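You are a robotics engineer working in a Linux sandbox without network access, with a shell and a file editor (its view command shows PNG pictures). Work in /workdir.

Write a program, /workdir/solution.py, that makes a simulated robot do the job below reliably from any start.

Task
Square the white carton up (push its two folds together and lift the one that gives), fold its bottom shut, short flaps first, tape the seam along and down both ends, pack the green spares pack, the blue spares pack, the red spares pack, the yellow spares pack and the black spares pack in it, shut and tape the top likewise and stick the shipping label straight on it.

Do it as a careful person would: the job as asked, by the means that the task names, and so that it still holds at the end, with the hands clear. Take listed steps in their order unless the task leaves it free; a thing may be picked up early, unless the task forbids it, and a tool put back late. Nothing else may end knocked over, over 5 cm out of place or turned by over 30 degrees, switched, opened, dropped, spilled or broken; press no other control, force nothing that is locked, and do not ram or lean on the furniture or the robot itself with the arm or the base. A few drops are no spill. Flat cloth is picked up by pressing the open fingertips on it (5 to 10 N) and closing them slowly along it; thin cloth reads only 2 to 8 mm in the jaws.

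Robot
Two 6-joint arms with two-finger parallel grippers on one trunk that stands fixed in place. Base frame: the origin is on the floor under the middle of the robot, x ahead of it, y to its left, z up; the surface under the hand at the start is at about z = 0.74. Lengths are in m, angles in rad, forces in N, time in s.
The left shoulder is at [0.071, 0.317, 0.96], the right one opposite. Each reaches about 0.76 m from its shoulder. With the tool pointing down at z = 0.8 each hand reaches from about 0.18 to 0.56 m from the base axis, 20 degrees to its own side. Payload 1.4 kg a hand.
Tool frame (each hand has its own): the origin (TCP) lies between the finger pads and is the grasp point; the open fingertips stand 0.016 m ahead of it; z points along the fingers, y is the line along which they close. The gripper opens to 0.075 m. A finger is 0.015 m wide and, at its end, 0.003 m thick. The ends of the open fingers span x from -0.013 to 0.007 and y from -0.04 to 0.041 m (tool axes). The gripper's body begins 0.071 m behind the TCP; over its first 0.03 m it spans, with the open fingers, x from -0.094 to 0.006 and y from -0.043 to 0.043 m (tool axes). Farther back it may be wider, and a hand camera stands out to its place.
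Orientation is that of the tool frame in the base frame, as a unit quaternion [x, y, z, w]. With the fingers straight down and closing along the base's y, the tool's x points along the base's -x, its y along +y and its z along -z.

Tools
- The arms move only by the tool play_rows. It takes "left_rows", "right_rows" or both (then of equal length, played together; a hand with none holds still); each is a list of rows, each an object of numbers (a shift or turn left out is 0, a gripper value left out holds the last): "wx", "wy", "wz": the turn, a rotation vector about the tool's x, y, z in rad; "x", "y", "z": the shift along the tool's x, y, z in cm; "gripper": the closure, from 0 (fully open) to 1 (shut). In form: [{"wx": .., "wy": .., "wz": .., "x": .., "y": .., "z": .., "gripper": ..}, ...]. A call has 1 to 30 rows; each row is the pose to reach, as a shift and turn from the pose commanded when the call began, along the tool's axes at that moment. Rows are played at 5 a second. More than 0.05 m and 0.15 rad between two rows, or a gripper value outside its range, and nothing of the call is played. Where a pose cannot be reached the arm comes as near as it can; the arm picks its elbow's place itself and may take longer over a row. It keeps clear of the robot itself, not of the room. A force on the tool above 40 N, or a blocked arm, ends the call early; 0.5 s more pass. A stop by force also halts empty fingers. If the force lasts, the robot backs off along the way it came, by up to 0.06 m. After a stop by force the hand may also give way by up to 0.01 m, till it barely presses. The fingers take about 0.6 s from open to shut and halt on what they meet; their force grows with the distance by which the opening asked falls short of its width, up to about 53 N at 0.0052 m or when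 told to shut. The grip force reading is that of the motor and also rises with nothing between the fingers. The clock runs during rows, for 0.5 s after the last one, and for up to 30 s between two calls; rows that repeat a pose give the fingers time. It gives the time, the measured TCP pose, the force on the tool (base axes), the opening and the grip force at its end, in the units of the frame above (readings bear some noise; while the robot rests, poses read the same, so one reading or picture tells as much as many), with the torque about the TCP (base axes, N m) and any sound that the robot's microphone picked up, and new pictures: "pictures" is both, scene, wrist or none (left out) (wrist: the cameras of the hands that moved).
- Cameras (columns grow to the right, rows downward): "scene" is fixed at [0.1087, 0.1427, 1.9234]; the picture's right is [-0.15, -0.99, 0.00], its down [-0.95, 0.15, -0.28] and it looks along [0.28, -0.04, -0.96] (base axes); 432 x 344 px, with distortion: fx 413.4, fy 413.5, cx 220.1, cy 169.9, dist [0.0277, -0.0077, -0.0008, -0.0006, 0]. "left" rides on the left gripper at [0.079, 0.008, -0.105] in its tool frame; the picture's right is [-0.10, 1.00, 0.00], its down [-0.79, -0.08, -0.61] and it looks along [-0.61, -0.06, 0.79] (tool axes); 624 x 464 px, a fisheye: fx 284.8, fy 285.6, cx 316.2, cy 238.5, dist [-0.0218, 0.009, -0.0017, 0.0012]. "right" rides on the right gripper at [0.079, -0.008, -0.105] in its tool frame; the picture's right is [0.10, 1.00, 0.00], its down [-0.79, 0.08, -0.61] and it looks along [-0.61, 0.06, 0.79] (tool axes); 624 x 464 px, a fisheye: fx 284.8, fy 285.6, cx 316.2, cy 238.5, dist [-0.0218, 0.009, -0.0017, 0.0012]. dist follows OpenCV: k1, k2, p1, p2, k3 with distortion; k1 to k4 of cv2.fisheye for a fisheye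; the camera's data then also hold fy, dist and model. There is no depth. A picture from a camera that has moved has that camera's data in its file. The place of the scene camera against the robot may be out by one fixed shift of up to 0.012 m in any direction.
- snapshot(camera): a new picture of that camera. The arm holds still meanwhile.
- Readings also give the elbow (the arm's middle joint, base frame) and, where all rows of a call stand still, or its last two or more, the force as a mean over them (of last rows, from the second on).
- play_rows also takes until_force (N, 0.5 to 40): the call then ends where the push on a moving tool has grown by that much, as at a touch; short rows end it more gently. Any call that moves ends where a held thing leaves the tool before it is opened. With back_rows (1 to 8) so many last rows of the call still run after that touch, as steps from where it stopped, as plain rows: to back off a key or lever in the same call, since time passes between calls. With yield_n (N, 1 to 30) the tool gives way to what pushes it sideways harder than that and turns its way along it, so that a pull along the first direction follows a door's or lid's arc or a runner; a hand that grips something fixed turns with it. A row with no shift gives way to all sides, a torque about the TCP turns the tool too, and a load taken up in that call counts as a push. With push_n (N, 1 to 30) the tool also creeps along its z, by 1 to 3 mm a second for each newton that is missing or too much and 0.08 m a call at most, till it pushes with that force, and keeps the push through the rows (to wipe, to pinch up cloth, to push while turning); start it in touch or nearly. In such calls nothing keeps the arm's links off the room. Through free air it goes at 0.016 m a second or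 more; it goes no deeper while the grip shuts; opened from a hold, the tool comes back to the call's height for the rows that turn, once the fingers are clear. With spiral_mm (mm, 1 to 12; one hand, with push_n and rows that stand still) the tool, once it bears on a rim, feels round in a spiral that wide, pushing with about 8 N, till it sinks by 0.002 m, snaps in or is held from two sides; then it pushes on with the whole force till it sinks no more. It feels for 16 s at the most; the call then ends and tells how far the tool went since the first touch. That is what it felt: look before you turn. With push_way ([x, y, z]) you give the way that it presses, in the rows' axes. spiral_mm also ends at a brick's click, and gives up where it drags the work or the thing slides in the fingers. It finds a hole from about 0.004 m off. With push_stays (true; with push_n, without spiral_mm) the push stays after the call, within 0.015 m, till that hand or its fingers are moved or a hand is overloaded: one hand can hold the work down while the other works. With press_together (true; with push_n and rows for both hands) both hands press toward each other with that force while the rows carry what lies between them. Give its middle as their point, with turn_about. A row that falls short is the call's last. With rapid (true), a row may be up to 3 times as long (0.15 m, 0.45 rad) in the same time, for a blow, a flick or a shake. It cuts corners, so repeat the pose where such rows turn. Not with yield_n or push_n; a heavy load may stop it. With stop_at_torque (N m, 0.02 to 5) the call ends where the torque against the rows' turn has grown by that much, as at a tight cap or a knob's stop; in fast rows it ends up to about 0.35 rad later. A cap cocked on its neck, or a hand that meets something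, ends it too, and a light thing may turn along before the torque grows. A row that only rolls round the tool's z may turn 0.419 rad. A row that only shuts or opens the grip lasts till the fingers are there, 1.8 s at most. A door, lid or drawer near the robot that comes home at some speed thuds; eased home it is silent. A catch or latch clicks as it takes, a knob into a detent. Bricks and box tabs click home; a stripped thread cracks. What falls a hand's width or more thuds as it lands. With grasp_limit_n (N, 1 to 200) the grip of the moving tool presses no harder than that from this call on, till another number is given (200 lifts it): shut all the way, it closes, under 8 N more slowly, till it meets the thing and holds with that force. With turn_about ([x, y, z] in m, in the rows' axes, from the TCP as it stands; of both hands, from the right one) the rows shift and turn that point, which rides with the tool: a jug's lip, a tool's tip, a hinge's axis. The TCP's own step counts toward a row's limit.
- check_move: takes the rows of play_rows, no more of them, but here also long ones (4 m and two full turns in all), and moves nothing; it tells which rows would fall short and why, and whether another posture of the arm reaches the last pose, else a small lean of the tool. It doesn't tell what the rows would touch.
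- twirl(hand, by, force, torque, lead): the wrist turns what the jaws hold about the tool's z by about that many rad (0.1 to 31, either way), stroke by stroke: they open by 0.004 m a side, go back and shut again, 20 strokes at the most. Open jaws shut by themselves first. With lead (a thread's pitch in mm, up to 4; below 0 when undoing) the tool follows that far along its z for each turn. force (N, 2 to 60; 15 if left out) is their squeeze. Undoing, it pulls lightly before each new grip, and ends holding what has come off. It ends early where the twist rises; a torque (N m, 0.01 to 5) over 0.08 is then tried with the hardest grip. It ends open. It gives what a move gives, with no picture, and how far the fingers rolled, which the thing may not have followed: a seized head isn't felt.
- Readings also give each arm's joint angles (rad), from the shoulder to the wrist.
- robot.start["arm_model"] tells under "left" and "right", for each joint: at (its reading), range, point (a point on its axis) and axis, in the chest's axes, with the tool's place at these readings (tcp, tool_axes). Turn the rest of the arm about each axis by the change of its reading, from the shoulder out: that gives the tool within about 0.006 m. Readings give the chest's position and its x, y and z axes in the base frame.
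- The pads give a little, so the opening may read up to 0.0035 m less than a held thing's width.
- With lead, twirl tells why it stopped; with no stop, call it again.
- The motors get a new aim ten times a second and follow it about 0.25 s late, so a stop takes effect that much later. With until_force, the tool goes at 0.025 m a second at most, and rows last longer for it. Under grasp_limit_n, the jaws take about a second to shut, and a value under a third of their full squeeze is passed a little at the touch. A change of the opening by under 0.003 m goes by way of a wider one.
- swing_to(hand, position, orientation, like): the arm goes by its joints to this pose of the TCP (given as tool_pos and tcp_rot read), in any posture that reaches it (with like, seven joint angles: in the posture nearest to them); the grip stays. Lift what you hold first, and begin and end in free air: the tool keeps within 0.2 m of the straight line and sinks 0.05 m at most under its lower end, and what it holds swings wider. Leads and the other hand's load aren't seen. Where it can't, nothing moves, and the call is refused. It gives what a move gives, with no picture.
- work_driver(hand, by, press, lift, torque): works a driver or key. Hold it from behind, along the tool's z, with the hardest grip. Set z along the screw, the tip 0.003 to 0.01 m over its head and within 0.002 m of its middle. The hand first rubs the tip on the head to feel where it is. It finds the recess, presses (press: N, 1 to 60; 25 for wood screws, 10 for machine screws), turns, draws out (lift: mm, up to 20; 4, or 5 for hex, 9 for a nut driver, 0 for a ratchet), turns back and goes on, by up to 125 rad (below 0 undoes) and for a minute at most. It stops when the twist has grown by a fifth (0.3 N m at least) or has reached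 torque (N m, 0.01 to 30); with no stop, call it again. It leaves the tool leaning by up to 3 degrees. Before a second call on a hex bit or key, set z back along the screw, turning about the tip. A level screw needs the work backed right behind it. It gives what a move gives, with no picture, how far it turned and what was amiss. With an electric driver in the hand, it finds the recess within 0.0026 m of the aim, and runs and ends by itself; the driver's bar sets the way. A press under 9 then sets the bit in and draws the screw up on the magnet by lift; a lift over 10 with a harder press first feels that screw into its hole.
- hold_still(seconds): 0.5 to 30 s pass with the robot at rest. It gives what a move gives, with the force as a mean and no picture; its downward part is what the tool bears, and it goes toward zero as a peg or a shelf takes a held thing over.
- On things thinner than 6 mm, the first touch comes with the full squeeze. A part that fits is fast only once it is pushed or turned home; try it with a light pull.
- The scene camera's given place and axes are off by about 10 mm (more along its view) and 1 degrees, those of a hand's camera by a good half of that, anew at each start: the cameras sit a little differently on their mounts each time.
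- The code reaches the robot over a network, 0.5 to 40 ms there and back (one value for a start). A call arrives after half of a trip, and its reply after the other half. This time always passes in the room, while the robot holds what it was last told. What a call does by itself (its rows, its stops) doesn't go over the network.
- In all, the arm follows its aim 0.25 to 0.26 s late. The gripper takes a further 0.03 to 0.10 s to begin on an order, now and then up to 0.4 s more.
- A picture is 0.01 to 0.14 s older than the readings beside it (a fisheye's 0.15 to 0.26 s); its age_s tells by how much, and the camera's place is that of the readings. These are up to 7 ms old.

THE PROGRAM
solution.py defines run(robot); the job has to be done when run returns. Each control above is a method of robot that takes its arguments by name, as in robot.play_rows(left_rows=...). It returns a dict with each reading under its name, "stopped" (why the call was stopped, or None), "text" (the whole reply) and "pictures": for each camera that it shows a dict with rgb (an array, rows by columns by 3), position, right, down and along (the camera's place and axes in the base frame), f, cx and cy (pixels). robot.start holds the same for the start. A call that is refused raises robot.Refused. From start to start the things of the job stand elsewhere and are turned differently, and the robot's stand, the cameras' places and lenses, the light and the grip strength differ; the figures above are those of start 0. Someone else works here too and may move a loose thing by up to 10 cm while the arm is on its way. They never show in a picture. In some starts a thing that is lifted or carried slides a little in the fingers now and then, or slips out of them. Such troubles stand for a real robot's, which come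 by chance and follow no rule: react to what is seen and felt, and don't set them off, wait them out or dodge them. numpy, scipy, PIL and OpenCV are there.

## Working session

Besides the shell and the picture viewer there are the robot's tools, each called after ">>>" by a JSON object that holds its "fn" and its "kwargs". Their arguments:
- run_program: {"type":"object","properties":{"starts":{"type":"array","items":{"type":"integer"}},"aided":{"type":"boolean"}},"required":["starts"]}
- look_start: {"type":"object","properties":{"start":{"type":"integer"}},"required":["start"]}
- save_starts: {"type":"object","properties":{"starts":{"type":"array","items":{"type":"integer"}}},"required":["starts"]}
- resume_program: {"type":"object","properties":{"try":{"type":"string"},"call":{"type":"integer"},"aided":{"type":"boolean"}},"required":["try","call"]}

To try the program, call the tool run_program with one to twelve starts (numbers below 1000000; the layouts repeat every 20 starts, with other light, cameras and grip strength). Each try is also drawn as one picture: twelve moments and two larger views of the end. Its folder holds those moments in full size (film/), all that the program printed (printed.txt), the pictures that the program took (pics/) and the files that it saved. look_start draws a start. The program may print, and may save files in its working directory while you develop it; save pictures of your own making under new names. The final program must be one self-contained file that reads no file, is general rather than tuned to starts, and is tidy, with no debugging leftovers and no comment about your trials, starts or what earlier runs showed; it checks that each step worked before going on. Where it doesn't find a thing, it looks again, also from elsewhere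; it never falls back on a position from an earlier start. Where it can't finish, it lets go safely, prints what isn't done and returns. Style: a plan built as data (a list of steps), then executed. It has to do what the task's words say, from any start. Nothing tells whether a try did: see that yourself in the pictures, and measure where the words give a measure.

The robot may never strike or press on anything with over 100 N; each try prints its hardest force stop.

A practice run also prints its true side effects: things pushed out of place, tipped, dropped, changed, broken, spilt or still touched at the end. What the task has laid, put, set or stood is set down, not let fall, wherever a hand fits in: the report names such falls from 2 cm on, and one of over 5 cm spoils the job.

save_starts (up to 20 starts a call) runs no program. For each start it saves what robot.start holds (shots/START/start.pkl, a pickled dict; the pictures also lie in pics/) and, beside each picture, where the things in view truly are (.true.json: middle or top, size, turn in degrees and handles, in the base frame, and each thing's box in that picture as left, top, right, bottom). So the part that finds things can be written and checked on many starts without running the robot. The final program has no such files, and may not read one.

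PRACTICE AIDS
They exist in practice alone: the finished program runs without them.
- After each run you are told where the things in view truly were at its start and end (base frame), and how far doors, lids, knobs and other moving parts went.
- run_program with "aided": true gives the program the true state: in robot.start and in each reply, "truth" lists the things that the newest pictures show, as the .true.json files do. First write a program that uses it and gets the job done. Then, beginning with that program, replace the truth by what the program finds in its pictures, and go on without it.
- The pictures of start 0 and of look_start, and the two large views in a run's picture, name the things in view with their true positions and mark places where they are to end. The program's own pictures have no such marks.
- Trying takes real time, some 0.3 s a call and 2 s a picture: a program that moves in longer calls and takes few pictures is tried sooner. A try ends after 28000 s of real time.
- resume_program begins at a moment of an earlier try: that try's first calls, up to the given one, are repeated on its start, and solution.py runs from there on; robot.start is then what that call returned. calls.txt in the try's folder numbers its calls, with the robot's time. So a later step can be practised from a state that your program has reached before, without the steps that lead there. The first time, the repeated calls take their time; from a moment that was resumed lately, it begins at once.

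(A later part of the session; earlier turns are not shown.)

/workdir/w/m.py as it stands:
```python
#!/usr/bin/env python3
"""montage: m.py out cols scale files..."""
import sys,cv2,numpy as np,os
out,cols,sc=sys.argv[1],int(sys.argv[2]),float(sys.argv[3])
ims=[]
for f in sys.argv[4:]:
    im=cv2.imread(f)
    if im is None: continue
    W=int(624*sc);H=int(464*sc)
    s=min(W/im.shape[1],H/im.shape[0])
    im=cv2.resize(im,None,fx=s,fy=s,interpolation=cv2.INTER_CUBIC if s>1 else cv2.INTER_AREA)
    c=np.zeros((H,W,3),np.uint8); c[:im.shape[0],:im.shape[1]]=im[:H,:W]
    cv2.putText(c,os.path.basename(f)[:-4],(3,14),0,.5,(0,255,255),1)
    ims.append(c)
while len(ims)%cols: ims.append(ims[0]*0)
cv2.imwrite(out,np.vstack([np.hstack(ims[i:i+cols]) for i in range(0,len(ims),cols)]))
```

>>> {"fn": "run_program", "kwargs": {"starts": [20,21,22,23,24,25,26,27,28,29], "aided": true}}

```text
start 20: the program ran to its end; ended at 54 s after 39 calls; force stops 0; side effects: none; picture: runs/054_start20/film.png
truly, at the start (base frame, m): white carton middle [0.366, 0.153, 0.742], turned -73.0 degrees; spares pack middle [0.649, 0.178, 0.76], turned 89.0 degrees; white carton inside top [0.323, 0.14, 0.828], turned -73.0 degrees; spares pack middle [0.455, 0.547, 0.756], turned 20.0 degrees; spares pack middle [0.442, 0.365, 0.753], turned -110.0 degrees; spares pack middle [0.551, 0.447, 0.755], turned -124.0 degrees; spares pack middle [0.594, 0.312, 0.752], turned -43.0 degrees; shipping label middle [0.622, -0.415, 0.815], turned -126.0 degrees; white carton back bottom flap middle [0.324, -0.037, 0.752], turned to 0.0 degrees (shut 90.0, open 0.0); white carton back wall middle [0.414, -0.01, 0.752], turned to 178.0 degrees (shut 90.0, open 0.0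); white carton front bottom flap middle [0.276, 0.126, 0.742], turned to 0.0 degrees (shut 90.0, open 0.0); white carton left bottom flap middle [0.269, 0.161, 0.749], turned to 0.0 degrees (shut 90.0, open 0.0); white carton left wall middle [0.356, 0.187, 0.749], turned to 2.0 degrees (shut 90.0, open 0.0); white carton back top flap middle [0.504, 0.017, 0.752], turned to 0.0 degrees (shut 90.0, open 0.0); white carton front top flap middle [0.456, 0.18, 0.742], turned to 0.0 degrees (shut 90.0, open 0.0); white carton left top flap middle [0.442, 0.212, 0.749], turned to 0.0 degrees (shut 90.0, open 0.0)
truly, at the end (base frame, m): spares pack middle [0.649, 0.178, 0.76], turned 89.0 degrees; white carton inside top [0.323, 0.14, 0.828], turned -73.0 degrees; spares pack middle [0.455, 0.547, 0.756], turned 20.0 degrees; spares pack middle [0.442, 0.365, 0.753], turned -110.0 degrees; spares pack middle [0.551, 0.447, 0.755], turned -124.0 degrees; spares pack middle [0.594, 0.312, 0.752], turned -43.0 degrees; shipping label middle [0.622, -0.415, 0.815], turned -126.0 degrees; white carton left wall middle [0.356, 0.187, 0.749], turned to 2.0 degrees (shut 90.0, open 0.0); white carton left bottom flap middle [0.269, 0.161, 0.749], turned to 0.0 degrees (shut 90.0, open 0.0); white carton left top flap middle [0.442, 0.212, 0.749], turned to 0.0 degrees (shut 90.0, open 0.0); white carton front bottom flap middle [0.276, 0.126, 0.742], turned to 0.0 degrees (shut 90.0, open 0.0); red tape gun middle [0.463, -0.256, 0.769], turned 2.0 degrees; white carton front top flap middle [0.456, 0.18, 0.742], turned to 0.0 degrees (shut 90.0, open 0.0); white carton right bottom flap middle [0.338, -0.069, 0.745], turned to -0.0 degrees (shut 90.0, open 0.0); white carton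 back bottom flap middle [0.324, -0.037, 0.752], turned to 0.0 degrees (shut 90.0, open 0.0); white carton back wall middle [0.414, -0.01, 0.752], turned to 178.0 degrees (shut 90.0, open 0.0)
truly, parts that move: white carton back bottom flap turns from 90 (shut) to 0 (open) degrees: 0 at the start, 0 to 0 on the way, 0 at the end; white carton back wall turns from 90 (shut) to 0 (open) degrees: 178 at the start, 178 to 178 on the way, 178 at the end; white carton front bottom flap turns from 90 (shut) to 0 (open) degrees: 0 at the start, 0 to 0 on the way, 0 at the end; white carton left bottom flap turns from 90 (shut) to 0 (open) degrees: 0 at the start, 0 to 0 on the way, 0 at the end; white carton left wall turns from 90 (shut) to 0 (open) degrees: 2 at the start, 2 to 2 on the way, 2 at the end; white carton back top flap turns from 90 (shut) to 0 (open) degrees: 0 at the start, 0 to 0 on the way, 0 at the end; white carton front top flap turns from 90 (shut) to 0 (open) degrees: 0 at the start, 0 to 0 on the way, 0 at the end; white carton left top flap turns from 90 (shut) to 0 (open) degrees: 0 at the start, 0 to 0 on the way, 0 at the end
real 44

start 21: the program ran to its end; ended at 56 s after 39 calls; force stops 0; side effects: none; picture: runs/054_start21/film.png
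truly, at the start (base frame, m): white carton middle [0.266, 0.048, 0.742], turned -90.0 degrees; spares pack middle [0.5, 0.417, 0.76], turned -126.0 degrees; white carton inside top [0.221, 0.048, 0.828], turned -90.0 degrees; spares pack middle [0.283, 0.449, 0.756], turned -109.0 degrees; spares pack middle [0.261, 0.292, 0.753], turned 172.0 degrees; spares pack middle [0.43, 0.3, 0.755], turned 39.0 degrees; spares pack middle [0.485, 0.147, 0.752], turned -167.0 degrees; shipping label middle [0.52, -0.534, 0.815], turned -117.0 degrees; white carton back wall middle [0.267, -0.122, 0.752], turned to 178.0 degrees (shut 90.0, open 0.0); white carton left wall middle [0.266, 0.083, 0.749], turned to 2.0 degrees (shut 90.0, open 0.0); white carton back top flap middle [0.36, -0.122, 0.752], turned to 0.0 degrees (shut 90.0, open 0.0); white carton front top flap middle [0.36, 0.048, 0.742], turned to 0.0 degrees (shut 90.0, open 0.0); white carton back bottom flap middle [0.173, -0.122, 0.752], turned to 0.0 degrees (shut 90.0, open 0.0); white carton left top flap middle [0.356, 0.083, 0.749], turned to 0.0 degrees (shut 90.0, open 0.0); white carton front bottom flap middle [0.172, 0.048, 0.742], turned to 0.0 degrees (shut 90.0, open 0.0); white carton left bottom flap middle [0.176, 0.083, 0.749], turned to 0.0 degrees (shut 90.0, open 0.0)
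truly, at the end (base frame, m): spares pack middle [0.5, 0.417, 0.76], turned -126.0 degrees; white carton inside top [0.221, 0.048, 0.828], turned -90.0 degrees; spares pack middle [0.283, 0.449, 0.756], turned -109.0 degrees; spares pack middle [0.261, 0.292, 0.753], turned 172.0 degrees; spares pack middle [0.43, 0.3, 0.755], turned 39.0 degrees; spares pack middle [0.485, 0.147, 0.752], turned -167.0 degrees; shipping label middle [0.52, -0.534, 0.815], turned -117.0 degrees; red tape gun middle [0.364, -0.356, 0.769], turned 2.0 degrees; white carton right wall middle [0.267, -0.157, 0.745], turned to 2.0 degrees (shut 90.0, open 0.0); white carton right top flap middle [0.357, -0.157, 0.745], turned to -0.0 degrees (shut 90.0, open 0.0); white carton right bottom flap middle [0.177, -0.157, 0.745], turned to -0.0 degrees (shut 90.0, open 0.0); white carton back wall middle [0.267, -0.122, 0.752], turned to 178.0 degrees (shut 90.0, open 0.0); white carton back top flap middle [0.36, -0.122, 0.752], turned to 0.0 degrees (shut 90.0, open 0.0); white carton back bottom flap middle [0.173, -0.122, 0.752], turned to 0.0 degrees (shut 90.0, open 0.0); white carton left wall middle [0.266, 0.083, 0.749], turned to 2.0 degrees (shut 90.0, open 0.0); white carton left top flap middle [0.356, 0.083, 0.749], turned to 0.0 degrees (shut 90.0, open 0.0)
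truly, parts that move: white carton back wall turns from 90 (shut) to 0 (open) degrees: 178 at the start, 178 to 178 on the way, 178 at the end; white carton left wall turns from 90 (shut) to 0 (open) degrees: 2 at the start, 2 to 2 on the way, 2 at the end; white carton back top flap turns from 90 (shut) to 0 (open) degrees: 0 at the start, 0 to 0 on the way, 0 at the end; white carton front top flap turns from 90 (shut) to 0 (open) degrees: 0 at the start, 0 to 0 on the way, 0 at the end; white carton back bottom flap turns from 90 (shut) to 0 (open) degrees: 0 at the start, 0 to 0 on the way, 0 at the end; white carton left top flap turns from 90 (shut) to 0 (open) degrees: 0 at the start, 0 to 0 on the way, 0 at the end; white carton front bottom flap turns from 90 (shut) to 0 (open) degrees: 0 at the start, 0 to 0 on the way, 0 at the end; white carton left bottom flap turns from 90 (shut) to 0 (open) degrees: 0 at the start, 0 to 0 on the way, 0 at the end
real 47

start 22: the program ran to its end; ended at 52 s after 40 calls; force stops 0; side effects: none; picture: runs/054_start22/film.png
truly, at the start (base frame, m): white carton middle [0.315, 0.277, 0.742], turned -70.0 degrees; spares pack middle [0.42, 0.562, 0.76], turned -155.0 degrees; white carton inside top [0.274, 0.261, 0.828], turned -70.0 degrees; spares pack middle [0.294, 0.673, 0.756], turned 10.0 degrees; spares pack middle [0.522, 0.347, 0.753], turned 129.0 degrees; spares pack middle [0.214, 0.456, 0.755], turned 88.0 degrees; spares pack middle [0.564, 0.203, 0.752], turned -30.0 degrees; shipping label middle [0.353, -0.316, 0.815], turned -89.0 degrees; label feeder middle [0.379, -0.316, 0.777], turned -89.0 degrees; white carton left wall middle [0.303, 0.31, 0.749], turned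 to 2.0 degrees (shut 90.0, open 0.0); white carton left bottom flap middle [0.219, 0.278, 0.749], turned to 0.0 degrees (shut 90.0, open 0.0); white carton front bottom flap middle [0.228, 0.244, 0.742], turned to 0.0 degrees (shut 90.0, open 0.0); white carton left top flap middle [0.387, 0.341, 0.749], turned to 0.0 degrees (shut 90.0, open 0.0); white carton front top flap middle [0.403, 0.31, 0.742], turned to 0.0 degrees (shut 90.0, open 0.0); red tape gun middle [0.364, -0.156, 0.769], turned 2.0 degrees; white carton back wall middle [0.375, 0.118, 0.752], turned to 178.0 degrees (shut 90.0, open 0.0)
truly, at the end (base frame, m): spares pack middle [0.42, 0.562, 0.76], turned -155.0 degrees; white carton inside top [0.274, 0.261, 0.828], turned -70.0 degrees; spares pack middle [0.294, 0.673, 0.756], turned 10.0 degrees; spares pack middle [0.522, 0.347, 0.753], turned 129.0 degrees; spares pack middle [0.214, 0.456, 0.755], turned 88.0 degrees; spares pack middle [0.564, 0.203, 0.752], turned -30.0 degrees; shipping label middle [0.353, -0.316, 0.815], turned -89.0 degrees; label feeder middle [0.379, -0.316, 0.777], turned -89.0 degrees; white carton left wall middle [0.303, 0.31, 0.749], turned to 2.0 degrees (shut 90.0, open 0.0); white carton left bottom flap middle [0.219, 0.278, 0.749], turned to 0.0 degrees (shut 90.0, open 0.0); white carton front bottom flap middle [0.228, 0.244, 0.742], turned to 0.0 degrees (shut 90.0, open 0.0); white carton left top flap middle [0.387, 0.341, 0.749], turned to 0.0 degrees (shut 90.0, open 0.0); white carton front top flap middle [0.403, 0.31, 0.742], turned to 0.0 degrees (shut 90.0, open 0.0); red tape gun middle [0.364, -0.156, 0.769], turned 2.0 degrees; white carton back wall middle [0.375, 0.118, 0.752],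 turned to 178.0 degrees (shut 90.0, open 0.0); white carton back bottom flap middle [0.287, 0.085, 0.752], turned to 0.0 degrees (shut 90.0, open 0.0)
truly, parts that move: white carton left wall turns from 90 (shut) to 0 (open) degrees: 2 at the start, 2 to 2 on the way, 2 at the end; white carton left bottom flap turns from 90 (shut) to 0 (open) degrees: 0 at the start, 0 to 0 on the way, 0 at the end; white carton front bottom flap turns from 90 (shut) to 0 (open) degrees: 0 at the start, 0 to 0 on the way, 0 at the end; white carton left top flap turns from 90 (shut) to 0 (open) degrees: 0 at the start, 0 to 0 on the way, 0 at the end; white carton front top flap turns from 90 (shut) to 0 (open) degrees: 0 at the start, 0 to 0 on the way, 0 at the end; white carton back wall turns from 90 (shut) to 0 (open) degrees: 178 at the start, 178 to 178 on the way, 178 at the end; white carton back bottom flap turns from 90 (shut) to 0 (open) degrees: 0 at the start, 0 to 0 on the way, 0 at the end; white carton right wall turns from 90 (shut) to 0 (open) degrees: 2 at the start, 2 to 2 on the way, 2 at the end
real 45

start 23: the program ran to its end; ended at 50 s after 39 calls; force stops 0; side effects: none; picture: runs/054_start23/film.png
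truly, at the start (base frame, m): white carton middle [0.352, 0.189, 0.742], turned -90.0 degrees; spares pack middle [0.381, 0.397, 0.76], turned -114.0 degrees; white carton inside top [0.307, 0.188, 0.828], turned -90.0 degrees; spares pack middle [0.284, 0.377, 0.756], turned 81.0 degrees; spares pack middle [0.508, 0.479, 0.753], turned 25.0 degrees; spares pack middle [0.318, 0.532, 0.755], turned 76.0 degrees; spares pack middle [0.526, 0.184, 0.752], turned -98.0 degrees; shipping label middle [0.406, -0.4, 0.815], turned -109.0 degrees; label feeder middle [0.431, -0.408, 0.777], turned -109.0 degrees; red tape gun middle [0.363, -0.206, 0.769], turned 2.0 degrees; white carton left wall middle [0.352, 0.224, 0.749], turned to 2.0 degrees (shut 90.0, open 0.0); white carton left top flap middle [0.441, 0.225, 0.749], turned to 0.0 degrees (shut 90.0, open 0.0); white carton left bottom flap middle [0.262, 0.223, 0.749], turned to 0.0 degrees (shut 90.0, open 0.0); white carton front top flap middle [0.446, 0.19, 0.742], turned to 0.0 degrees (shut 90.0, open 0.0); white carton front bottom flap middle [0.258, 0.188, 0.742], turned to 0.0 degrees (shut 90.0, open 0.0); white carton right wall middle [0.353, -0.016, 0.745], turned to 2.0 degrees (shut 90.0, open 0.0)
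truly, at the end (base frame, m): spares pack middle [0.381, 0.397, 0.76], turned -114.0 degrees; white carton inside top [0.307, 0.188, 0.828], turned -90.0 degrees; spares pack middle [0.284, 0.377, 0.756], turned 81.0 degrees; spares pack middle [0.508, 0.479, 0.753], turned 25.0 degrees; spares pack middle [0.318, 0.532, 0.755], turned 76.0 degrees; spares pack middle [0.526, 0.184, 0.752], turned -98.0 degrees; shipping label middle [0.406, -0.4, 0.815], turned -109.0 degrees; white carton left bottom flap middle [0.262, 0.223, 0.749], turned to 0.0 degrees (shut 90.0, open 0.0); white carton left wall middle [0.352, 0.224, 0.749], turned to 2.0 degrees (shut 90.0, open 0.0); label feeder middle [0.431, -0.408, 0.777], turned -109.0 degrees; red tape gun middle [0.363, -0.206, 0.769], turned 2.0 degrees; white carton front bottom flap middle [0.258, 0.188, 0.742], turned to 0.0 degrees (shut 90.0, open 0.0); white carton left top flap middle [0.441, 0.225, 0.749], turned to 0.0 degrees (shut 90.0, open 0.0); white carton front top flap middle [0.446, 0.19, 0.742], turned to 0.0 degrees (shut 90.0, open 0.0); white carton back bottom flap middle [0.259, 0.018, 0.752], turned to 0.0 degrees (shut 90.0, open 0.0); white carton right bottom flap middle [0.264, -0.017, 0.745], turned to -0.0 degrees (shut 90.0, open 0.0)
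truly, parts that move: white carton left wall turns from 90 (shut) to 0 (open) degrees: 2 at the start, 2 to 2 on the way, 2 at the end; white carton left top flap turns from 90 (shut) to 0 (open) degrees: 0 at the start, 0 to 0 on the way, 0 at the end; white carton left bottom flap turns from 90 (shut) to 0 (open) degrees: 0 at the start, 0 to 0 on the way, 0 at the end; white carton front top flap turns from 90 (shut) to 0 (open) degrees: 0 at the start, 0 to 0 on the way, 0 at the end; white carton front bottom flap turns from 90 (shut) to 0 (open) degrees: 0 at the start, 0 to 0 on the way, 0 at the end; white carton right wall turns from 90 (shut) to 0 (open) degrees: 2 at the start, 2 to 2 on the way, 2 at the end; white carton back bottom flap turns from 90 (shut) to 0 (open) degrees: 0 at the start, 0 to 0 on the way, 0 at the end; white carton back wall turns from 90 (shut) to 0 (open) degrees: 178 at the start, 178 to 178 on the way, 178 at the end
real 56

start 24: the program ran to its end; ended at 4 s after 6 calls; force stops 0; side effects: none; picture: runs/054_start24/film.png
truly, at the start (base frame, m): white carton middle [0.4, 0.09, 0.742], turned -90.0 degrees; spares pack middle [0.431, 0.296, 0.76], turned -175.0 degrees; white carton inside top [0.355, 0.09, 0.828], turned -90.0 degrees; spares pack middle [0.371, 0.424, 0.756], turned -133.0 degrees; spares pack middle [0.589, 0.209, 0.753], turned 11.0 degrees; spares pack middle [0.26, 0.388, 0.755], turned -140.0 degrees; spares pack middle [0.615, 0.298, 0.752], turned 109.0 degrees; shipping label middle [0.505, -0.455, 0.815], turned -90.0 degrees; red tape gun middle [0.413, -0.306, 0.769], turned 2.0 degrees; white carton left bottom flap middle [0.31, 0.125, 0.749], turned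 to 0.0 degrees (shut 90.0, open 0.0); label feeder middle [0.531, -0.455, 0.777], turned -90.0 degrees; white carton left wall middle [0.4, 0.125, 0.749], turned to 2.0 degrees (shut 90.0, open 0.0); white carton front bottom flap middle [0.306, 0.09, 0.742], turned to 0.0 degrees (shut 90.0, open 0.0); white carton left top flap middle [0.49, 0.125, 0.749], turned to 0.0 degrees (shut 90.0, open 0.0); white carton right bottom flap middle [0.31, -0.115, 0.745], turned to -0.0 degrees (shut 90.0, open 0.0); white carton right wall middle [0.4, -0.115, 0.745], turned to 2.0 degrees (shut 90.0, open 0.0)
truly, at the end (base frame, m): white carton middle [0.4, 0.09, 0.742], turned -90.0 degrees; spares pack middle [0.431, 0.296, 0.76], turned -175.0 degrees; white carton inside top [0.355, 0.09, 0.828], turned -90.0 degrees; spares pack middle [0.371, 0.424, 0.756], turned -133.0 degrees; spares pack middle [0.589, 0.209, 0.753], turned 11.0 degrees; spares pack middle [0.26, 0.388, 0.755], turned -140.0 degrees; spares pack middle [0.615, 0.298, 0.752], turned 109.0 degrees; shipping label middle [0.505, -0.455, 0.815], turned -90.0 degrees; red tape gun middle [0.413, -0.306, 0.769], turned 2.0 degrees; white carton left bottom flap middle [0.31, 0.125, 0.749], turned to 0.0 degrees (shut 90.0, open 0.0); white carton right bottom flap middle [0.31, -0.115, 0.745], turned to -0.0 degrees (shut 90.0, open 0.0); white carton left wall middle [0.4, 0.125, 0.749], turned to 2.0 degrees (shut 90.0, open 0.0); white carton back bottom flap middle [0.306, -0.08, 0.752], turned to 0.0 degrees (shut 90.0, open 0.0); white carton front bottom flap middle [0.306, 0.09, 0.742], turned to 0.0 degrees (shut 90.0, open 0.0); white carton right wall middle [0.4, -0.115, 0.745], turned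 to 2.0 degrees (shut 90.0, open 0.0); label feeder middle [0.531, -0.455, 0.777], turned -90.0 degrees
truly, parts that move: white carton left bottom flap turns from 90 (shut) to 0 (open) degrees: 0 at the start, 0 to 0 on the way, 0 at the end; white carton left wall turns from 90 (shut) to 0 (open) degrees: 2 at the start, 2 to 2 on the way, 2 at the end; white carton front bottom flap turns from 90 (shut) to 0 (open) degrees: 0 at the start, 0 to 0 on the way, 0 at the end; white carton left top flap turns from 90 (shut) to 0 (open) degrees: 0 at the start, 0 to 0 on the way, 0 at the end; white carton right bottom flap turns from 90 (shut) to 0 (open) degrees: -0 at the start, -0 to -0 on the way, -0 at the end; white carton right wall turns from 90 (shut) to 0 (open) degrees: 2 at the start, 2 to 2 on the way, 2 at the end; white carton back bottom flap turns from 90 (shut) to 0 (open) degrees: 0 at the start, 0 to 0 on the way, 0 at the end
['run:57', 'run:14'] KeyError('front top flap')
real 9

start 25: the program ran to its end; ended at 56 s after 39 calls; force stops 0; side effects: none; picture: runs/054_start25/film.png
truly, at the start (base frame, m): white carton middle [0.36, 0.13, 0.742], turned -102.0 degrees; spares pack middle [0.611, 0.331, 0.76], turned 113.0 degrees; white carton inside top [0.317, 0.139, 0.828], turned -102.0 degrees; spares pack middle [0.429, 0.353, 0.756], turned 57.0 degrees; spares pack middle [0.487, 0.529, 0.753], turned 34.0 degrees; spares pack middle [0.517, 0.347, 0.755], turned 99.0 degrees; spares pack middle [0.298, 0.328, 0.752], turned 51.0 degrees; shipping label middle [0.392, -0.433, 0.815], turned -80.0 degrees; white carton back bottom flap middle [0.234, -0.017, 0.752], turned to 0.0 degrees (shut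 90.0, open 0.0); white carton back wall middle [0.326, -0.036, 0.752], turned to 178.0 degrees (shut 90.0, open 0.0); white carton front bottom flap middle [0.268, 0.149, 0.742], turned to 0.0 degrees (shut 90.0, open 0.0); white carton left bottom flap middle [0.279, 0.183, 0.749], turned to 0.0 degrees (shut 90.0, open 0.0); white carton back top flap middle [0.418, -0.055, 0.752], turned to 0.0 degrees (shut 90.0, open 0.0); white carton left wall middle [0.367, 0.165, 0.749], turned to 2.0 degrees (shut 90.0, open 0.0); white carton front top flap middle [0.452, 0.111, 0.742], turned to 0.0 degrees (shut 90.0, open 0.0); white carton left top flap middle [0.456, 0.146, 0.749], turned to 0.0 degrees (shut 90.0, open 0.0)
truly, at the end (base frame, m): spares pack middle [0.611, 0.331, 0.76], turned 113.0 degrees; white carton inside top [0.317, 0.139, 0.828], turned -102.0 degrees; spares pack middle [0.429, 0.353, 0.756], turned 57.0 degrees; spares pack middle [0.487, 0.529, 0.753], turned 34.0 degrees; spares pack middle [0.517, 0.347, 0.755], turned 99.0 degrees; spares pack middle [0.298, 0.328, 0.752], turned 51.0 degrees; shipping label middle [0.392, -0.433, 0.815], turned -80.0 degrees; label feeder middle [0.418, -0.429, 0.777], turned -80.0 degrees; white carton left bottom flap middle [0.279, 0.183, 0.749], turned to 0.0 degrees (shut 90.0, open 0.0); red tape gun middle [0.413, -0.256, 0.769], turned 2.0 degrees; white carton front bottom flap middle [0.268, 0.149, 0.742], turned to 0.0 degrees (shut 90.0, open 0.0); white carton left wall middle [0.367, 0.165, 0.749], turned to 2.0 degrees (shut 90.0, open 0.0); white carton left top flap middle [0.456, 0.146, 0.749], turned to 0.0 degrees (shut 90.0, open 0.0); white carton right wall middle [0.319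, -0.071, 0.745], turned to 2.0 degrees (shut 90.0, open 0.0); white carton right top flap middle [0.407, -0.089, 0.745], turned to -0.0 degrees (shut 90.0, open 0.0); white carton right bottom flap middle [0.231, -0.052, 0.745], turned to -0.0 degrees (shut 90.0, open 0.0)
truly, parts that move: white carton back bottom flap turns from 90 (shut) to 0 (open) degrees: 0 at the start, 0 to 0 on the way, 0 at the end; white carton back wall turns from 90 (shut) to 0 (open) degrees: 178 at the start, 178 to 178 on the way, 178 at the end; white carton front bottom flap turns from 90 (shut) to 0 (open) degrees: 0 at the start, 0 to 0 on the way, 0 at the end; white carton left bottom flap turns from 90 (shut) to 0 (open) degrees: 0 at the start, 0 to 0 on the way, 0 at the end; white carton back top flap turns from 90 (shut) to 0 (open) degrees: 0 at the start, 0 to 0 on the way, 0 at the end; white carton left wall turns from 90 (shut) to 0 (open) degrees: 2 at the start, 2 to 2 on the way, 2 at the end; white carton front top flap turns from 90 (shut) to 0 (open) degrees: 0 at the start, 0 to 0 on the way, 0 at the end; white carton left top flap turns from 90 (shut) to 0 (open) degrees: 0 at the start, 0 to 0 on the way, 0 at the end
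real 58

start 26: the program ran to its end; ended at 52 s after 39 calls; force stops 0; side effects: none; picture: runs/054_start26/film.png
truly, at the start (base frame, m): white carton middle [0.393, 0.21, 0.742], turned -71.0 degrees; spares pack middle [0.58, 0.432, 0.76], turned -120.0 degrees; white carton inside top [0.351, 0.196, 0.828], turned -71.0 degrees; spares pack middle [0.3, 0.443, 0.756], turned -1.0 degrees; spares pack middle [0.515, 0.544, 0.753], turned -34.0 degrees; spares pack middle [0.441, 0.417, 0.755], turned 158.0 degrees; spares pack middle [0.621, 0.265, 0.752], turned 116.0 degrees; shipping label middle [0.532, -0.37, 0.815], turned -121.0 degrees; white carton back bottom flap middle [0.359, 0.019, 0.752], turned to 0.0 degrees (shut 90.0, open 0.0); white carton front bottom flap middle [0.305, 0.18, 0.742], turned to 0.0 degrees (shut 90.0, open 0.0); white carton back wall middle [0.448, 0.049, 0.752], turned to 178.0 degrees (shut 90.0, open 0.0); white carton left bottom flap middle [0.297, 0.214, 0.749], turned to 0.0 degrees (shut 90.0, open 0.0); white carton left wall middle [0.382, 0.243, 0.749], turned to 2.0 degrees (shut 90.0, open 0.0); white carton back top flap middle [0.537, 0.079, 0.752], turned to 0.0 degrees (shut 90.0, open 0.0); red tape gun middle [0.413, -0.206, 0.769], turned 2.0 degrees; white carton front top flap middle [0.482, 0.24, 0.742], turned to 0.0 degrees (shut 90.0, open 0.0)
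truly, at the end (base frame, m): spares pack middle [0.58, 0.432, 0.76], turned -120.0 degrees; white carton inside top [0.351, 0.196, 0.828], turned -71.0 degrees; spares pack middle [0.3, 0.443, 0.756], turned -1.0 degrees; spares pack middle [0.515, 0.544, 0.753], turned -34.0 degrees; spares pack middle [0.441, 0.417, 0.755], turned 158.0 degrees; spares pack middle [0.621, 0.265, 0.752], turned 116.0 degrees; shipping label middle [0.532, -0.37, 0.815], turned -121.0 degrees; white carton left bottom flap middle [0.297, 0.214, 0.749], turned to 0.0 degrees (shut 90.0, open 0.0); white carton left wall middle [0.382, 0.243, 0.749], turned to 2.0 degrees (shut 90.0, open 0.0); white carton front bottom flap middle [0.305, 0.18, 0.742], turned to 0.0 degrees (shut 90.0, open 0.0); red tape gun middle [0.413, -0.206, 0.769], turned 2.0 degrees; white carton left top flap middle [0.467, 0.272, 0.749], turned to 0.0 degrees (shut 90.0, open 0.0); white carton front top flap middle [0.482, 0.24, 0.742], turned to 0.0 degrees (shut 90.0, open 0.0); label feeder middle [0.555, -0.383, 0.777], turned -121.0 degrees; white carton back bottom flap middle [0.359, 0.019, 0.752], turned to 0.0 degrees (shut 90.0, open 0.0); white carton back wall middle [0.448, 0.049, 0.752], turned to 178.0 degrees (shut 90.0, open 0.0)
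truly, parts that move: white carton back bottom flap turns from 90 (shut) to 0 (open) degrees: 0 at the start, 0 to 0 on the way, 0 at the end; white carton front bottom flap turns from 90 (shut) to 0 (open) degrees: 0 at the start, 0 to 0 on the way, 0 at the end; white carton back wall turns from 90 (shut) to 0 (open) degrees: 178 at the start, 178 to 178 on the way, 178 at the end; white carton left bottom flap turns from 90 (shut) to 0 (open) degrees: 0 at the start, 0 to 0 on the way, 0 at the end; white carton left wall turns from 90 (shut) to 0 (open) degrees: 2 at the start, 2 to 2 on the way, 2 at the end; white carton back top flap turns from 90 (shut) to 0 (open) degrees: 0 at the start, 0 to 0 on the way, 0 at the end; white carton front top flap turns from 90 (shut) to 0 (open) degrees: 0 at the start, 0 to 0 on the way, 0 at the end; white carton left top flap turns from 90 (shut) to 0 (open) degrees: 0 at the start, 0 to 0 on the way, 0 at the end
real 56

start 27: the program ran to its end; ended at 52 s after 39 calls; force stops 0; side effects: none; picture: runs/054_start27/film.png
truly, at the start (base frame, m): white carton middle [0.449, 0.142, 0.742], turned -88.0 degrees; spares pack middle [0.524, 0.335, 0.76], turned -82.0 degrees; white carton inside top [0.404, 0.14, 0.828], turned -88.0 degrees; spares pack middle [0.687, 0.169, 0.756], turned -109.0 degrees; spares pack middle [0.721, 0.377, 0.753], turned -85.0 degrees; spares pack middle [0.418, 0.417, 0.755], turned 96.0 degrees; spares pack middle [0.531, 0.447, 0.752], turned -174.0 degrees; shipping label middle [0.538, -0.437, 0.815], turned -89.0 degrees; white carton back bottom flap middle [0.36, -0.031, 0.752], turned to 0.0 degrees (shut 90.0, open 0.0); white carton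 front bottom flap middle [0.355, 0.139, 0.742], turned to 0.0 degrees (shut 90.0, open 0.0); white carton back wall middle [0.454, -0.028, 0.752], turned to 178.0 degrees (shut 90.0, open 0.0); white carton left bottom flap middle [0.358, 0.174, 0.749], turned to 0.0 degrees (shut 90.0, open 0.0); white carton left wall middle [0.448, 0.177, 0.749], turned to 2.0 degrees (shut 90.0, open 0.0); white carton back top flap middle [0.548, -0.025, 0.752], turned to 0.0 degrees (shut 90.0, open 0.0); white carton front top flap middle [0.543, 0.145, 0.742], turned to 0.0 degrees (shut 90.0, open 0.0); white carton left top flap middle [0.538, 0.18, 0.749], turned to 0.0 degrees (shut 90.0, open 0.0)
truly, at the end (base frame, m): white carton middle [0.449, 0.142, 0.742], turned -88.0 degrees; spares pack middle [0.524, 0.335, 0.76], turned -82.0 degrees; white carton inside top [0.404, 0.14, 0.828], turned -88.0 degrees; spares pack middle [0.687, 0.169, 0.756], turned -109.0 degrees; spares pack middle [0.721, 0.377, 0.753], turned -85.0 degrees; spares pack middle [0.418, 0.417, 0.755], turned 96.0 degrees; spares pack middle [0.531, 0.447, 0.752], turned -174.0 degrees; shipping label middle [0.538, -0.437, 0.815], turned -89.0 degrees; white carton left bottom flap middle [0.358, 0.174, 0.749], turned to 0.0 degrees (shut 90.0, open 0.0); white carton front bottom flap middle [0.355, 0.139, 0.742], turned to 0.0 degrees (shut 90.0, open 0.0); white carton left wall middle [0.448, 0.177, 0.749], turned to 2.0 degrees (shut 90.0, open 0.0); red tape gun middle [0.513, -0.256, 0.769], turned 2.0 degrees; white carton right bottom flap middle [0.365, -0.066, 0.745], turned to -0.0 degrees (shut 90.0, open 0.0); label feeder middle [0.564, -0.437, 0.777], turned -89.0 degrees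; white carton left top flap middle [0.538, 0.18, 0.749], turned to 0.0 degrees (shut 90.0, open 0.0); white carton back bottom flap middle [0.36, -0.031, 0.752], turned to 0.0 degrees (shut 90.0, open 0.0)
truly, parts that move: white carton back bottom flap turns from 90 (shut) to 0 (open) degrees: 0 at the start, 0 to 0 on the way, 0 at the end; white carton front bottom flap turns from 90 (shut) to 0 (open) degrees: 0 at the start, 0 to 0 on the way, 0 at the end; white carton back wall turns from 90 (shut) to 0 (open) degrees: 178 at the start, 178 to 178 on the way, 178 at the end; white carton left bottom flap turns from 90 (shut) to 0 (open) degrees: 0 at the start, 0 to 0 on the way, 0 at the end; white carton left wall turns from 90 (shut) to 0 (open) degrees: 2 at the start, 2 to 2 on the way, 2 at the end; white carton back top flap turns from 90 (shut) to 0 (open) degrees: 0 at the start, 0 to 0 on the way, 0 at the end; white carton front top flap turns from 90 (shut) to 0 (open) degrees: 0 at the start, 0 to 0 on the way, 0 at the end; white carton left top flap turns from 90 (shut) to 0 (open) degrees: 0 at the start, 0 to 0 on the way, 0 at the end
real 46

start 28: the program ran to its end; ended at 52 s after 39 calls; force stops 0; side effects: none; picture: runs/054_start28/film.png
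truly, at the start (base frame, m): white carton middle [0.5, 0.19, 0.742], turned -90.0 degrees; spares pack middle [0.627, 0.457, 0.76], turned -72.0 degrees; white carton inside top [0.455, 0.19, 0.828], turned -90.0 degrees; spares pack middle [0.443, 0.406, 0.756], turned -91.0 degrees; spares pack middle [0.563, 0.341, 0.753], turned -177.0 degrees; spares pack middle [0.49, 0.57, 0.755], turned 68.0 degrees; spares pack middle [0.674, 0.292, 0.752], turned -99.0 degrees; shipping label middle [0.605, -0.355, 0.815], turned -90.0 degrees; white carton back bottom flap middle [0.406, 0.02, 0.752], turned to 0.0 degrees (shut 90.0, open 0.0); white carton left bottom flap middle [0.41, 0.225, 0.749], turned to 0.0 degrees (shut 90.0, open 0.0); white carton front bottom flap middle [0.406, 0.19, 0.742], turned to 0.0 degrees (shut 90.0, open 0.0); white carton left wall middle [0.5, 0.225, 0.749], turned to 2.0 degrees (shut 90.0, open 0.0); white carton back wall middle [0.5, 0.02, 0.752], turned to 178.0 degrees (shut 90.0, open 0.0); white carton left top flap middle [0.59, 0.225, 0.749], turned to 0.0 degrees (shut 90.0, open 0.0); red tape gun middle [0.513, -0.206, 0.769], turned 2.0 degrees; white carton front top flap middle [0.594, 0.19, 0.742], turned to 0.0 degrees (shut 90.0, open 0.0)
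truly, at the end (base frame, m): spares pack middle [0.627, 0.457, 0.76], turned -72.0 degrees; white carton inside top [0.455, 0.19, 0.828], turned -90.0 degrees; spares pack middle [0.443, 0.406, 0.756], turned -91.0 degrees; spares pack middle [0.563, 0.341, 0.753], turned -177.0 degrees; spares pack middle [0.49, 0.57, 0.755], turned 68.0 degrees; spares pack middle [0.674, 0.292, 0.752], turned -99.0 degrees; shipping label middle [0.605, -0.355, 0.815], turned -90.0 degrees; white carton left bottom flap middle [0.41, 0.225, 0.749], turned to 0.0 degrees (shut 90.0, open 0.0); white carton front bottom flap middle [0.406, 0.19, 0.742], turned to 0.0 degrees (shut 90.0, open 0.0); white carton left wall middle [0.5, 0.225, 0.749], turned to 2.0 degrees (shut 90.0, open 0.0); red tape gun middle [0.513, -0.206, 0.769], turned 2.0 degrees; white carton left top flap middle [0.59, 0.225, 0.749], turned to 0.0 degrees (shut 90.0, open 0.0); white carton back bottom flap middle [0.406, 0.02, 0.752], turned to 0.0 degrees (shut 90.0, open 0.0); white carton right bottom flap middle [0.41, -0.015, 0.745], turned to -0.0 degrees (shut 90.0, open 0.0); label feeder middle [0.631, -0.355, 0.777], turned -90.0 degrees; white carton front top flap middle [0.594, 0.19, 0.742], turned to 0.0 degrees (shut 90.0, open 0.0)
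truly, parts that move: white carton back bottom flap turns from 90 (shut) to 0 (open) degrees: 0 at the start, 0 to 0 on the way, 0 at the end; white carton left bottom flap turns from 90 (shut) to 0 (open) degrees: 0 at the start, 0 to 0 on the way, 0 at the end; white carton front bottom flap turns from 90 (shut) to 0 (open) degrees: 0 at the start, 0 to 0 on the way, 0 at the end; white carton left wall turns from 90 (shut) to 0 (open) degrees: 2 at the start, 2 to 2 on the way, 2 at the end; white carton back wall turns from 90 (shut) to 0 (open) degrees: 178 at the start, 178 to 178 on the way, 178 at the end; white carton left top flap turns from 90 (shut) to 0 (open) degrees: 0 at the start, 0 to 0 on the way, 0 at the end; white carton front top flap turns from 90 (shut) to 0 (open) degrees: 0 at the start, 0 to 0 on the way, 0 at the end; white carton back top flap turns from 90 (shut) to 0 (open) degrees: 0 at the start, 0 to 0 on the way, 0 at the end
real 44

start 29: the program ran to its end; ended at 53 s after 40 calls; force stops 0; side effects: none; picture: runs/054_start29/film.png
truly, at the start (base frame, m): white carton middle [0.338, 0.228, 0.742], turned -93.0 degrees; spares pack middle [0.358, 0.436, 0.76], turned 116.0 degrees; white carton inside top [0.294, 0.23, 0.828], turned -93.0 degrees; spares pack middle [0.623, 0.438, 0.756], turned 4.0 degrees; spares pack middle [0.527, 0.545, 0.753], turned 138.0 degrees; spares pack middle [0.331, 0.624, 0.755], turned 76.0 degrees; spares pack middle [0.528, 0.251, 0.752], turned 32.0 degrees; shipping label middle [0.465, -0.347, 0.815], turned -70.0 degrees; white carton back bottom flap middle [0.236, 0.063, 0.752], turned to 0.0 degrees (shut 90.0, open 0.0); white carton back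 wall middle [0.33, 0.059, 0.752], turned to 178.0 degrees (shut 90.0, open 0.0); white carton back top flap middle [0.424, 0.054, 0.752], turned to 0.0 degrees (shut 90.0, open 0.0); red tape gun middle [0.413, -0.156, 0.769], turned 2.0 degrees; white carton front bottom flap middle [0.245, 0.233, 0.742], turned to 0.0 degrees (shut 90.0, open 0.0); white carton left bottom flap middle [0.25, 0.268, 0.749], turned to 0.0 degrees (shut 90.0, open 0.0); white carton left wall middle [0.34, 0.263, 0.749], turned to 2.0 degrees (shut 90.0, open 0.0); white carton front top flap middle [0.432, 0.224, 0.742], turned to 0.0 degrees (shut 90.0, open 0.0)
truly, at the end (base frame, m): spares pack middle [0.358, 0.436, 0.76], turned 116.0 degrees; white carton inside top [0.294, 0.23, 0.828], turned -93.0 degrees; spares pack middle [0.623, 0.438, 0.756], turned 4.0 degrees; spares pack middle [0.527, 0.545, 0.753], turned 138.0 degrees; spares pack middle [0.331, 0.624, 0.755], turned 76.0 degrees; spares pack middle [0.528, 0.251, 0.752], turned 32.0 degrees; shipping label middle [0.465, -0.347, 0.815], turned -70.0 degrees; white carton left bottom flap middle [0.25, 0.268, 0.749], turned to 0.0 degrees (shut 90.0, open 0.0); white carton left wall middle [0.34, 0.263, 0.749], turned to 2.0 degrees (shut 90.0, open 0.0); white carton front bottom flap middle [0.245, 0.233, 0.742], turned to 0.0 degrees (shut 90.0, open 0.0); white carton left top flap middle [0.43, 0.259, 0.749], turned to 0.0 degrees (shut 90.0, open 0.0); label feeder middle [0.49, -0.338, 0.777], turned -70.0 degrees; white carton front top flap middle [0.432, 0.224, 0.742], turned to 0.0 degrees (shut 90.0, open 0.0); red tape gun middle [0.413, -0.156, 0.769], turned 2.0 degrees; white carton back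 bottom flap middle [0.236, 0.063, 0.752], turned to 0.0 degrees (shut 90.0, open 0.0); white carton back wall middle [0.33, 0.059, 0.752], turned to 178.0 degrees (shut 90.0, open 0.0)
truly, parts that move: white carton back bottom flap turns from 90 (shut) to 0 (open) degrees: 0 at the start, 0 to 0 on the way, 0 at the end; white carton back wall turns from 90 (shut) to 0 (open) degrees: 178 at the start, 178 to 178 on the way, 178 at the end; white carton back top flap turns from 90 (shut) to 0 (open) degrees: 0 at the start, 0 to 0 on the way, 0 at the end; white carton front bottom flap turns from 90 (shut) to 0 (open) degrees: 0 at the start, 0 to 0 on the way, 0 at the end; white carton left bottom flap turns from 90 (shut) to 0 (open) degrees: 0 at the start, 0 to 0 on the way, 0 at the end; white carton left wall turns from 90 (shut) to 0 (open) degrees: 2 at the start, 2 to 2 on the way, 2 at the end; white carton front top flap turns from 90 (shut) to 0 (open) degrees: 0 at the start, 0 to 0 on the way, 0 at the end; white carton left top flap turns from 90 (shut) to 0 (open) degrees: 0 at the start, 0 to 0 on the way, 0 at the end
real 44
```

```bash
cd /workdir; python3 w/m.py w/a.png 4 0.6 $(ls runs/054_start22/pics/*.png | tail -18 | head -16)
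```

```text
(no output)
```

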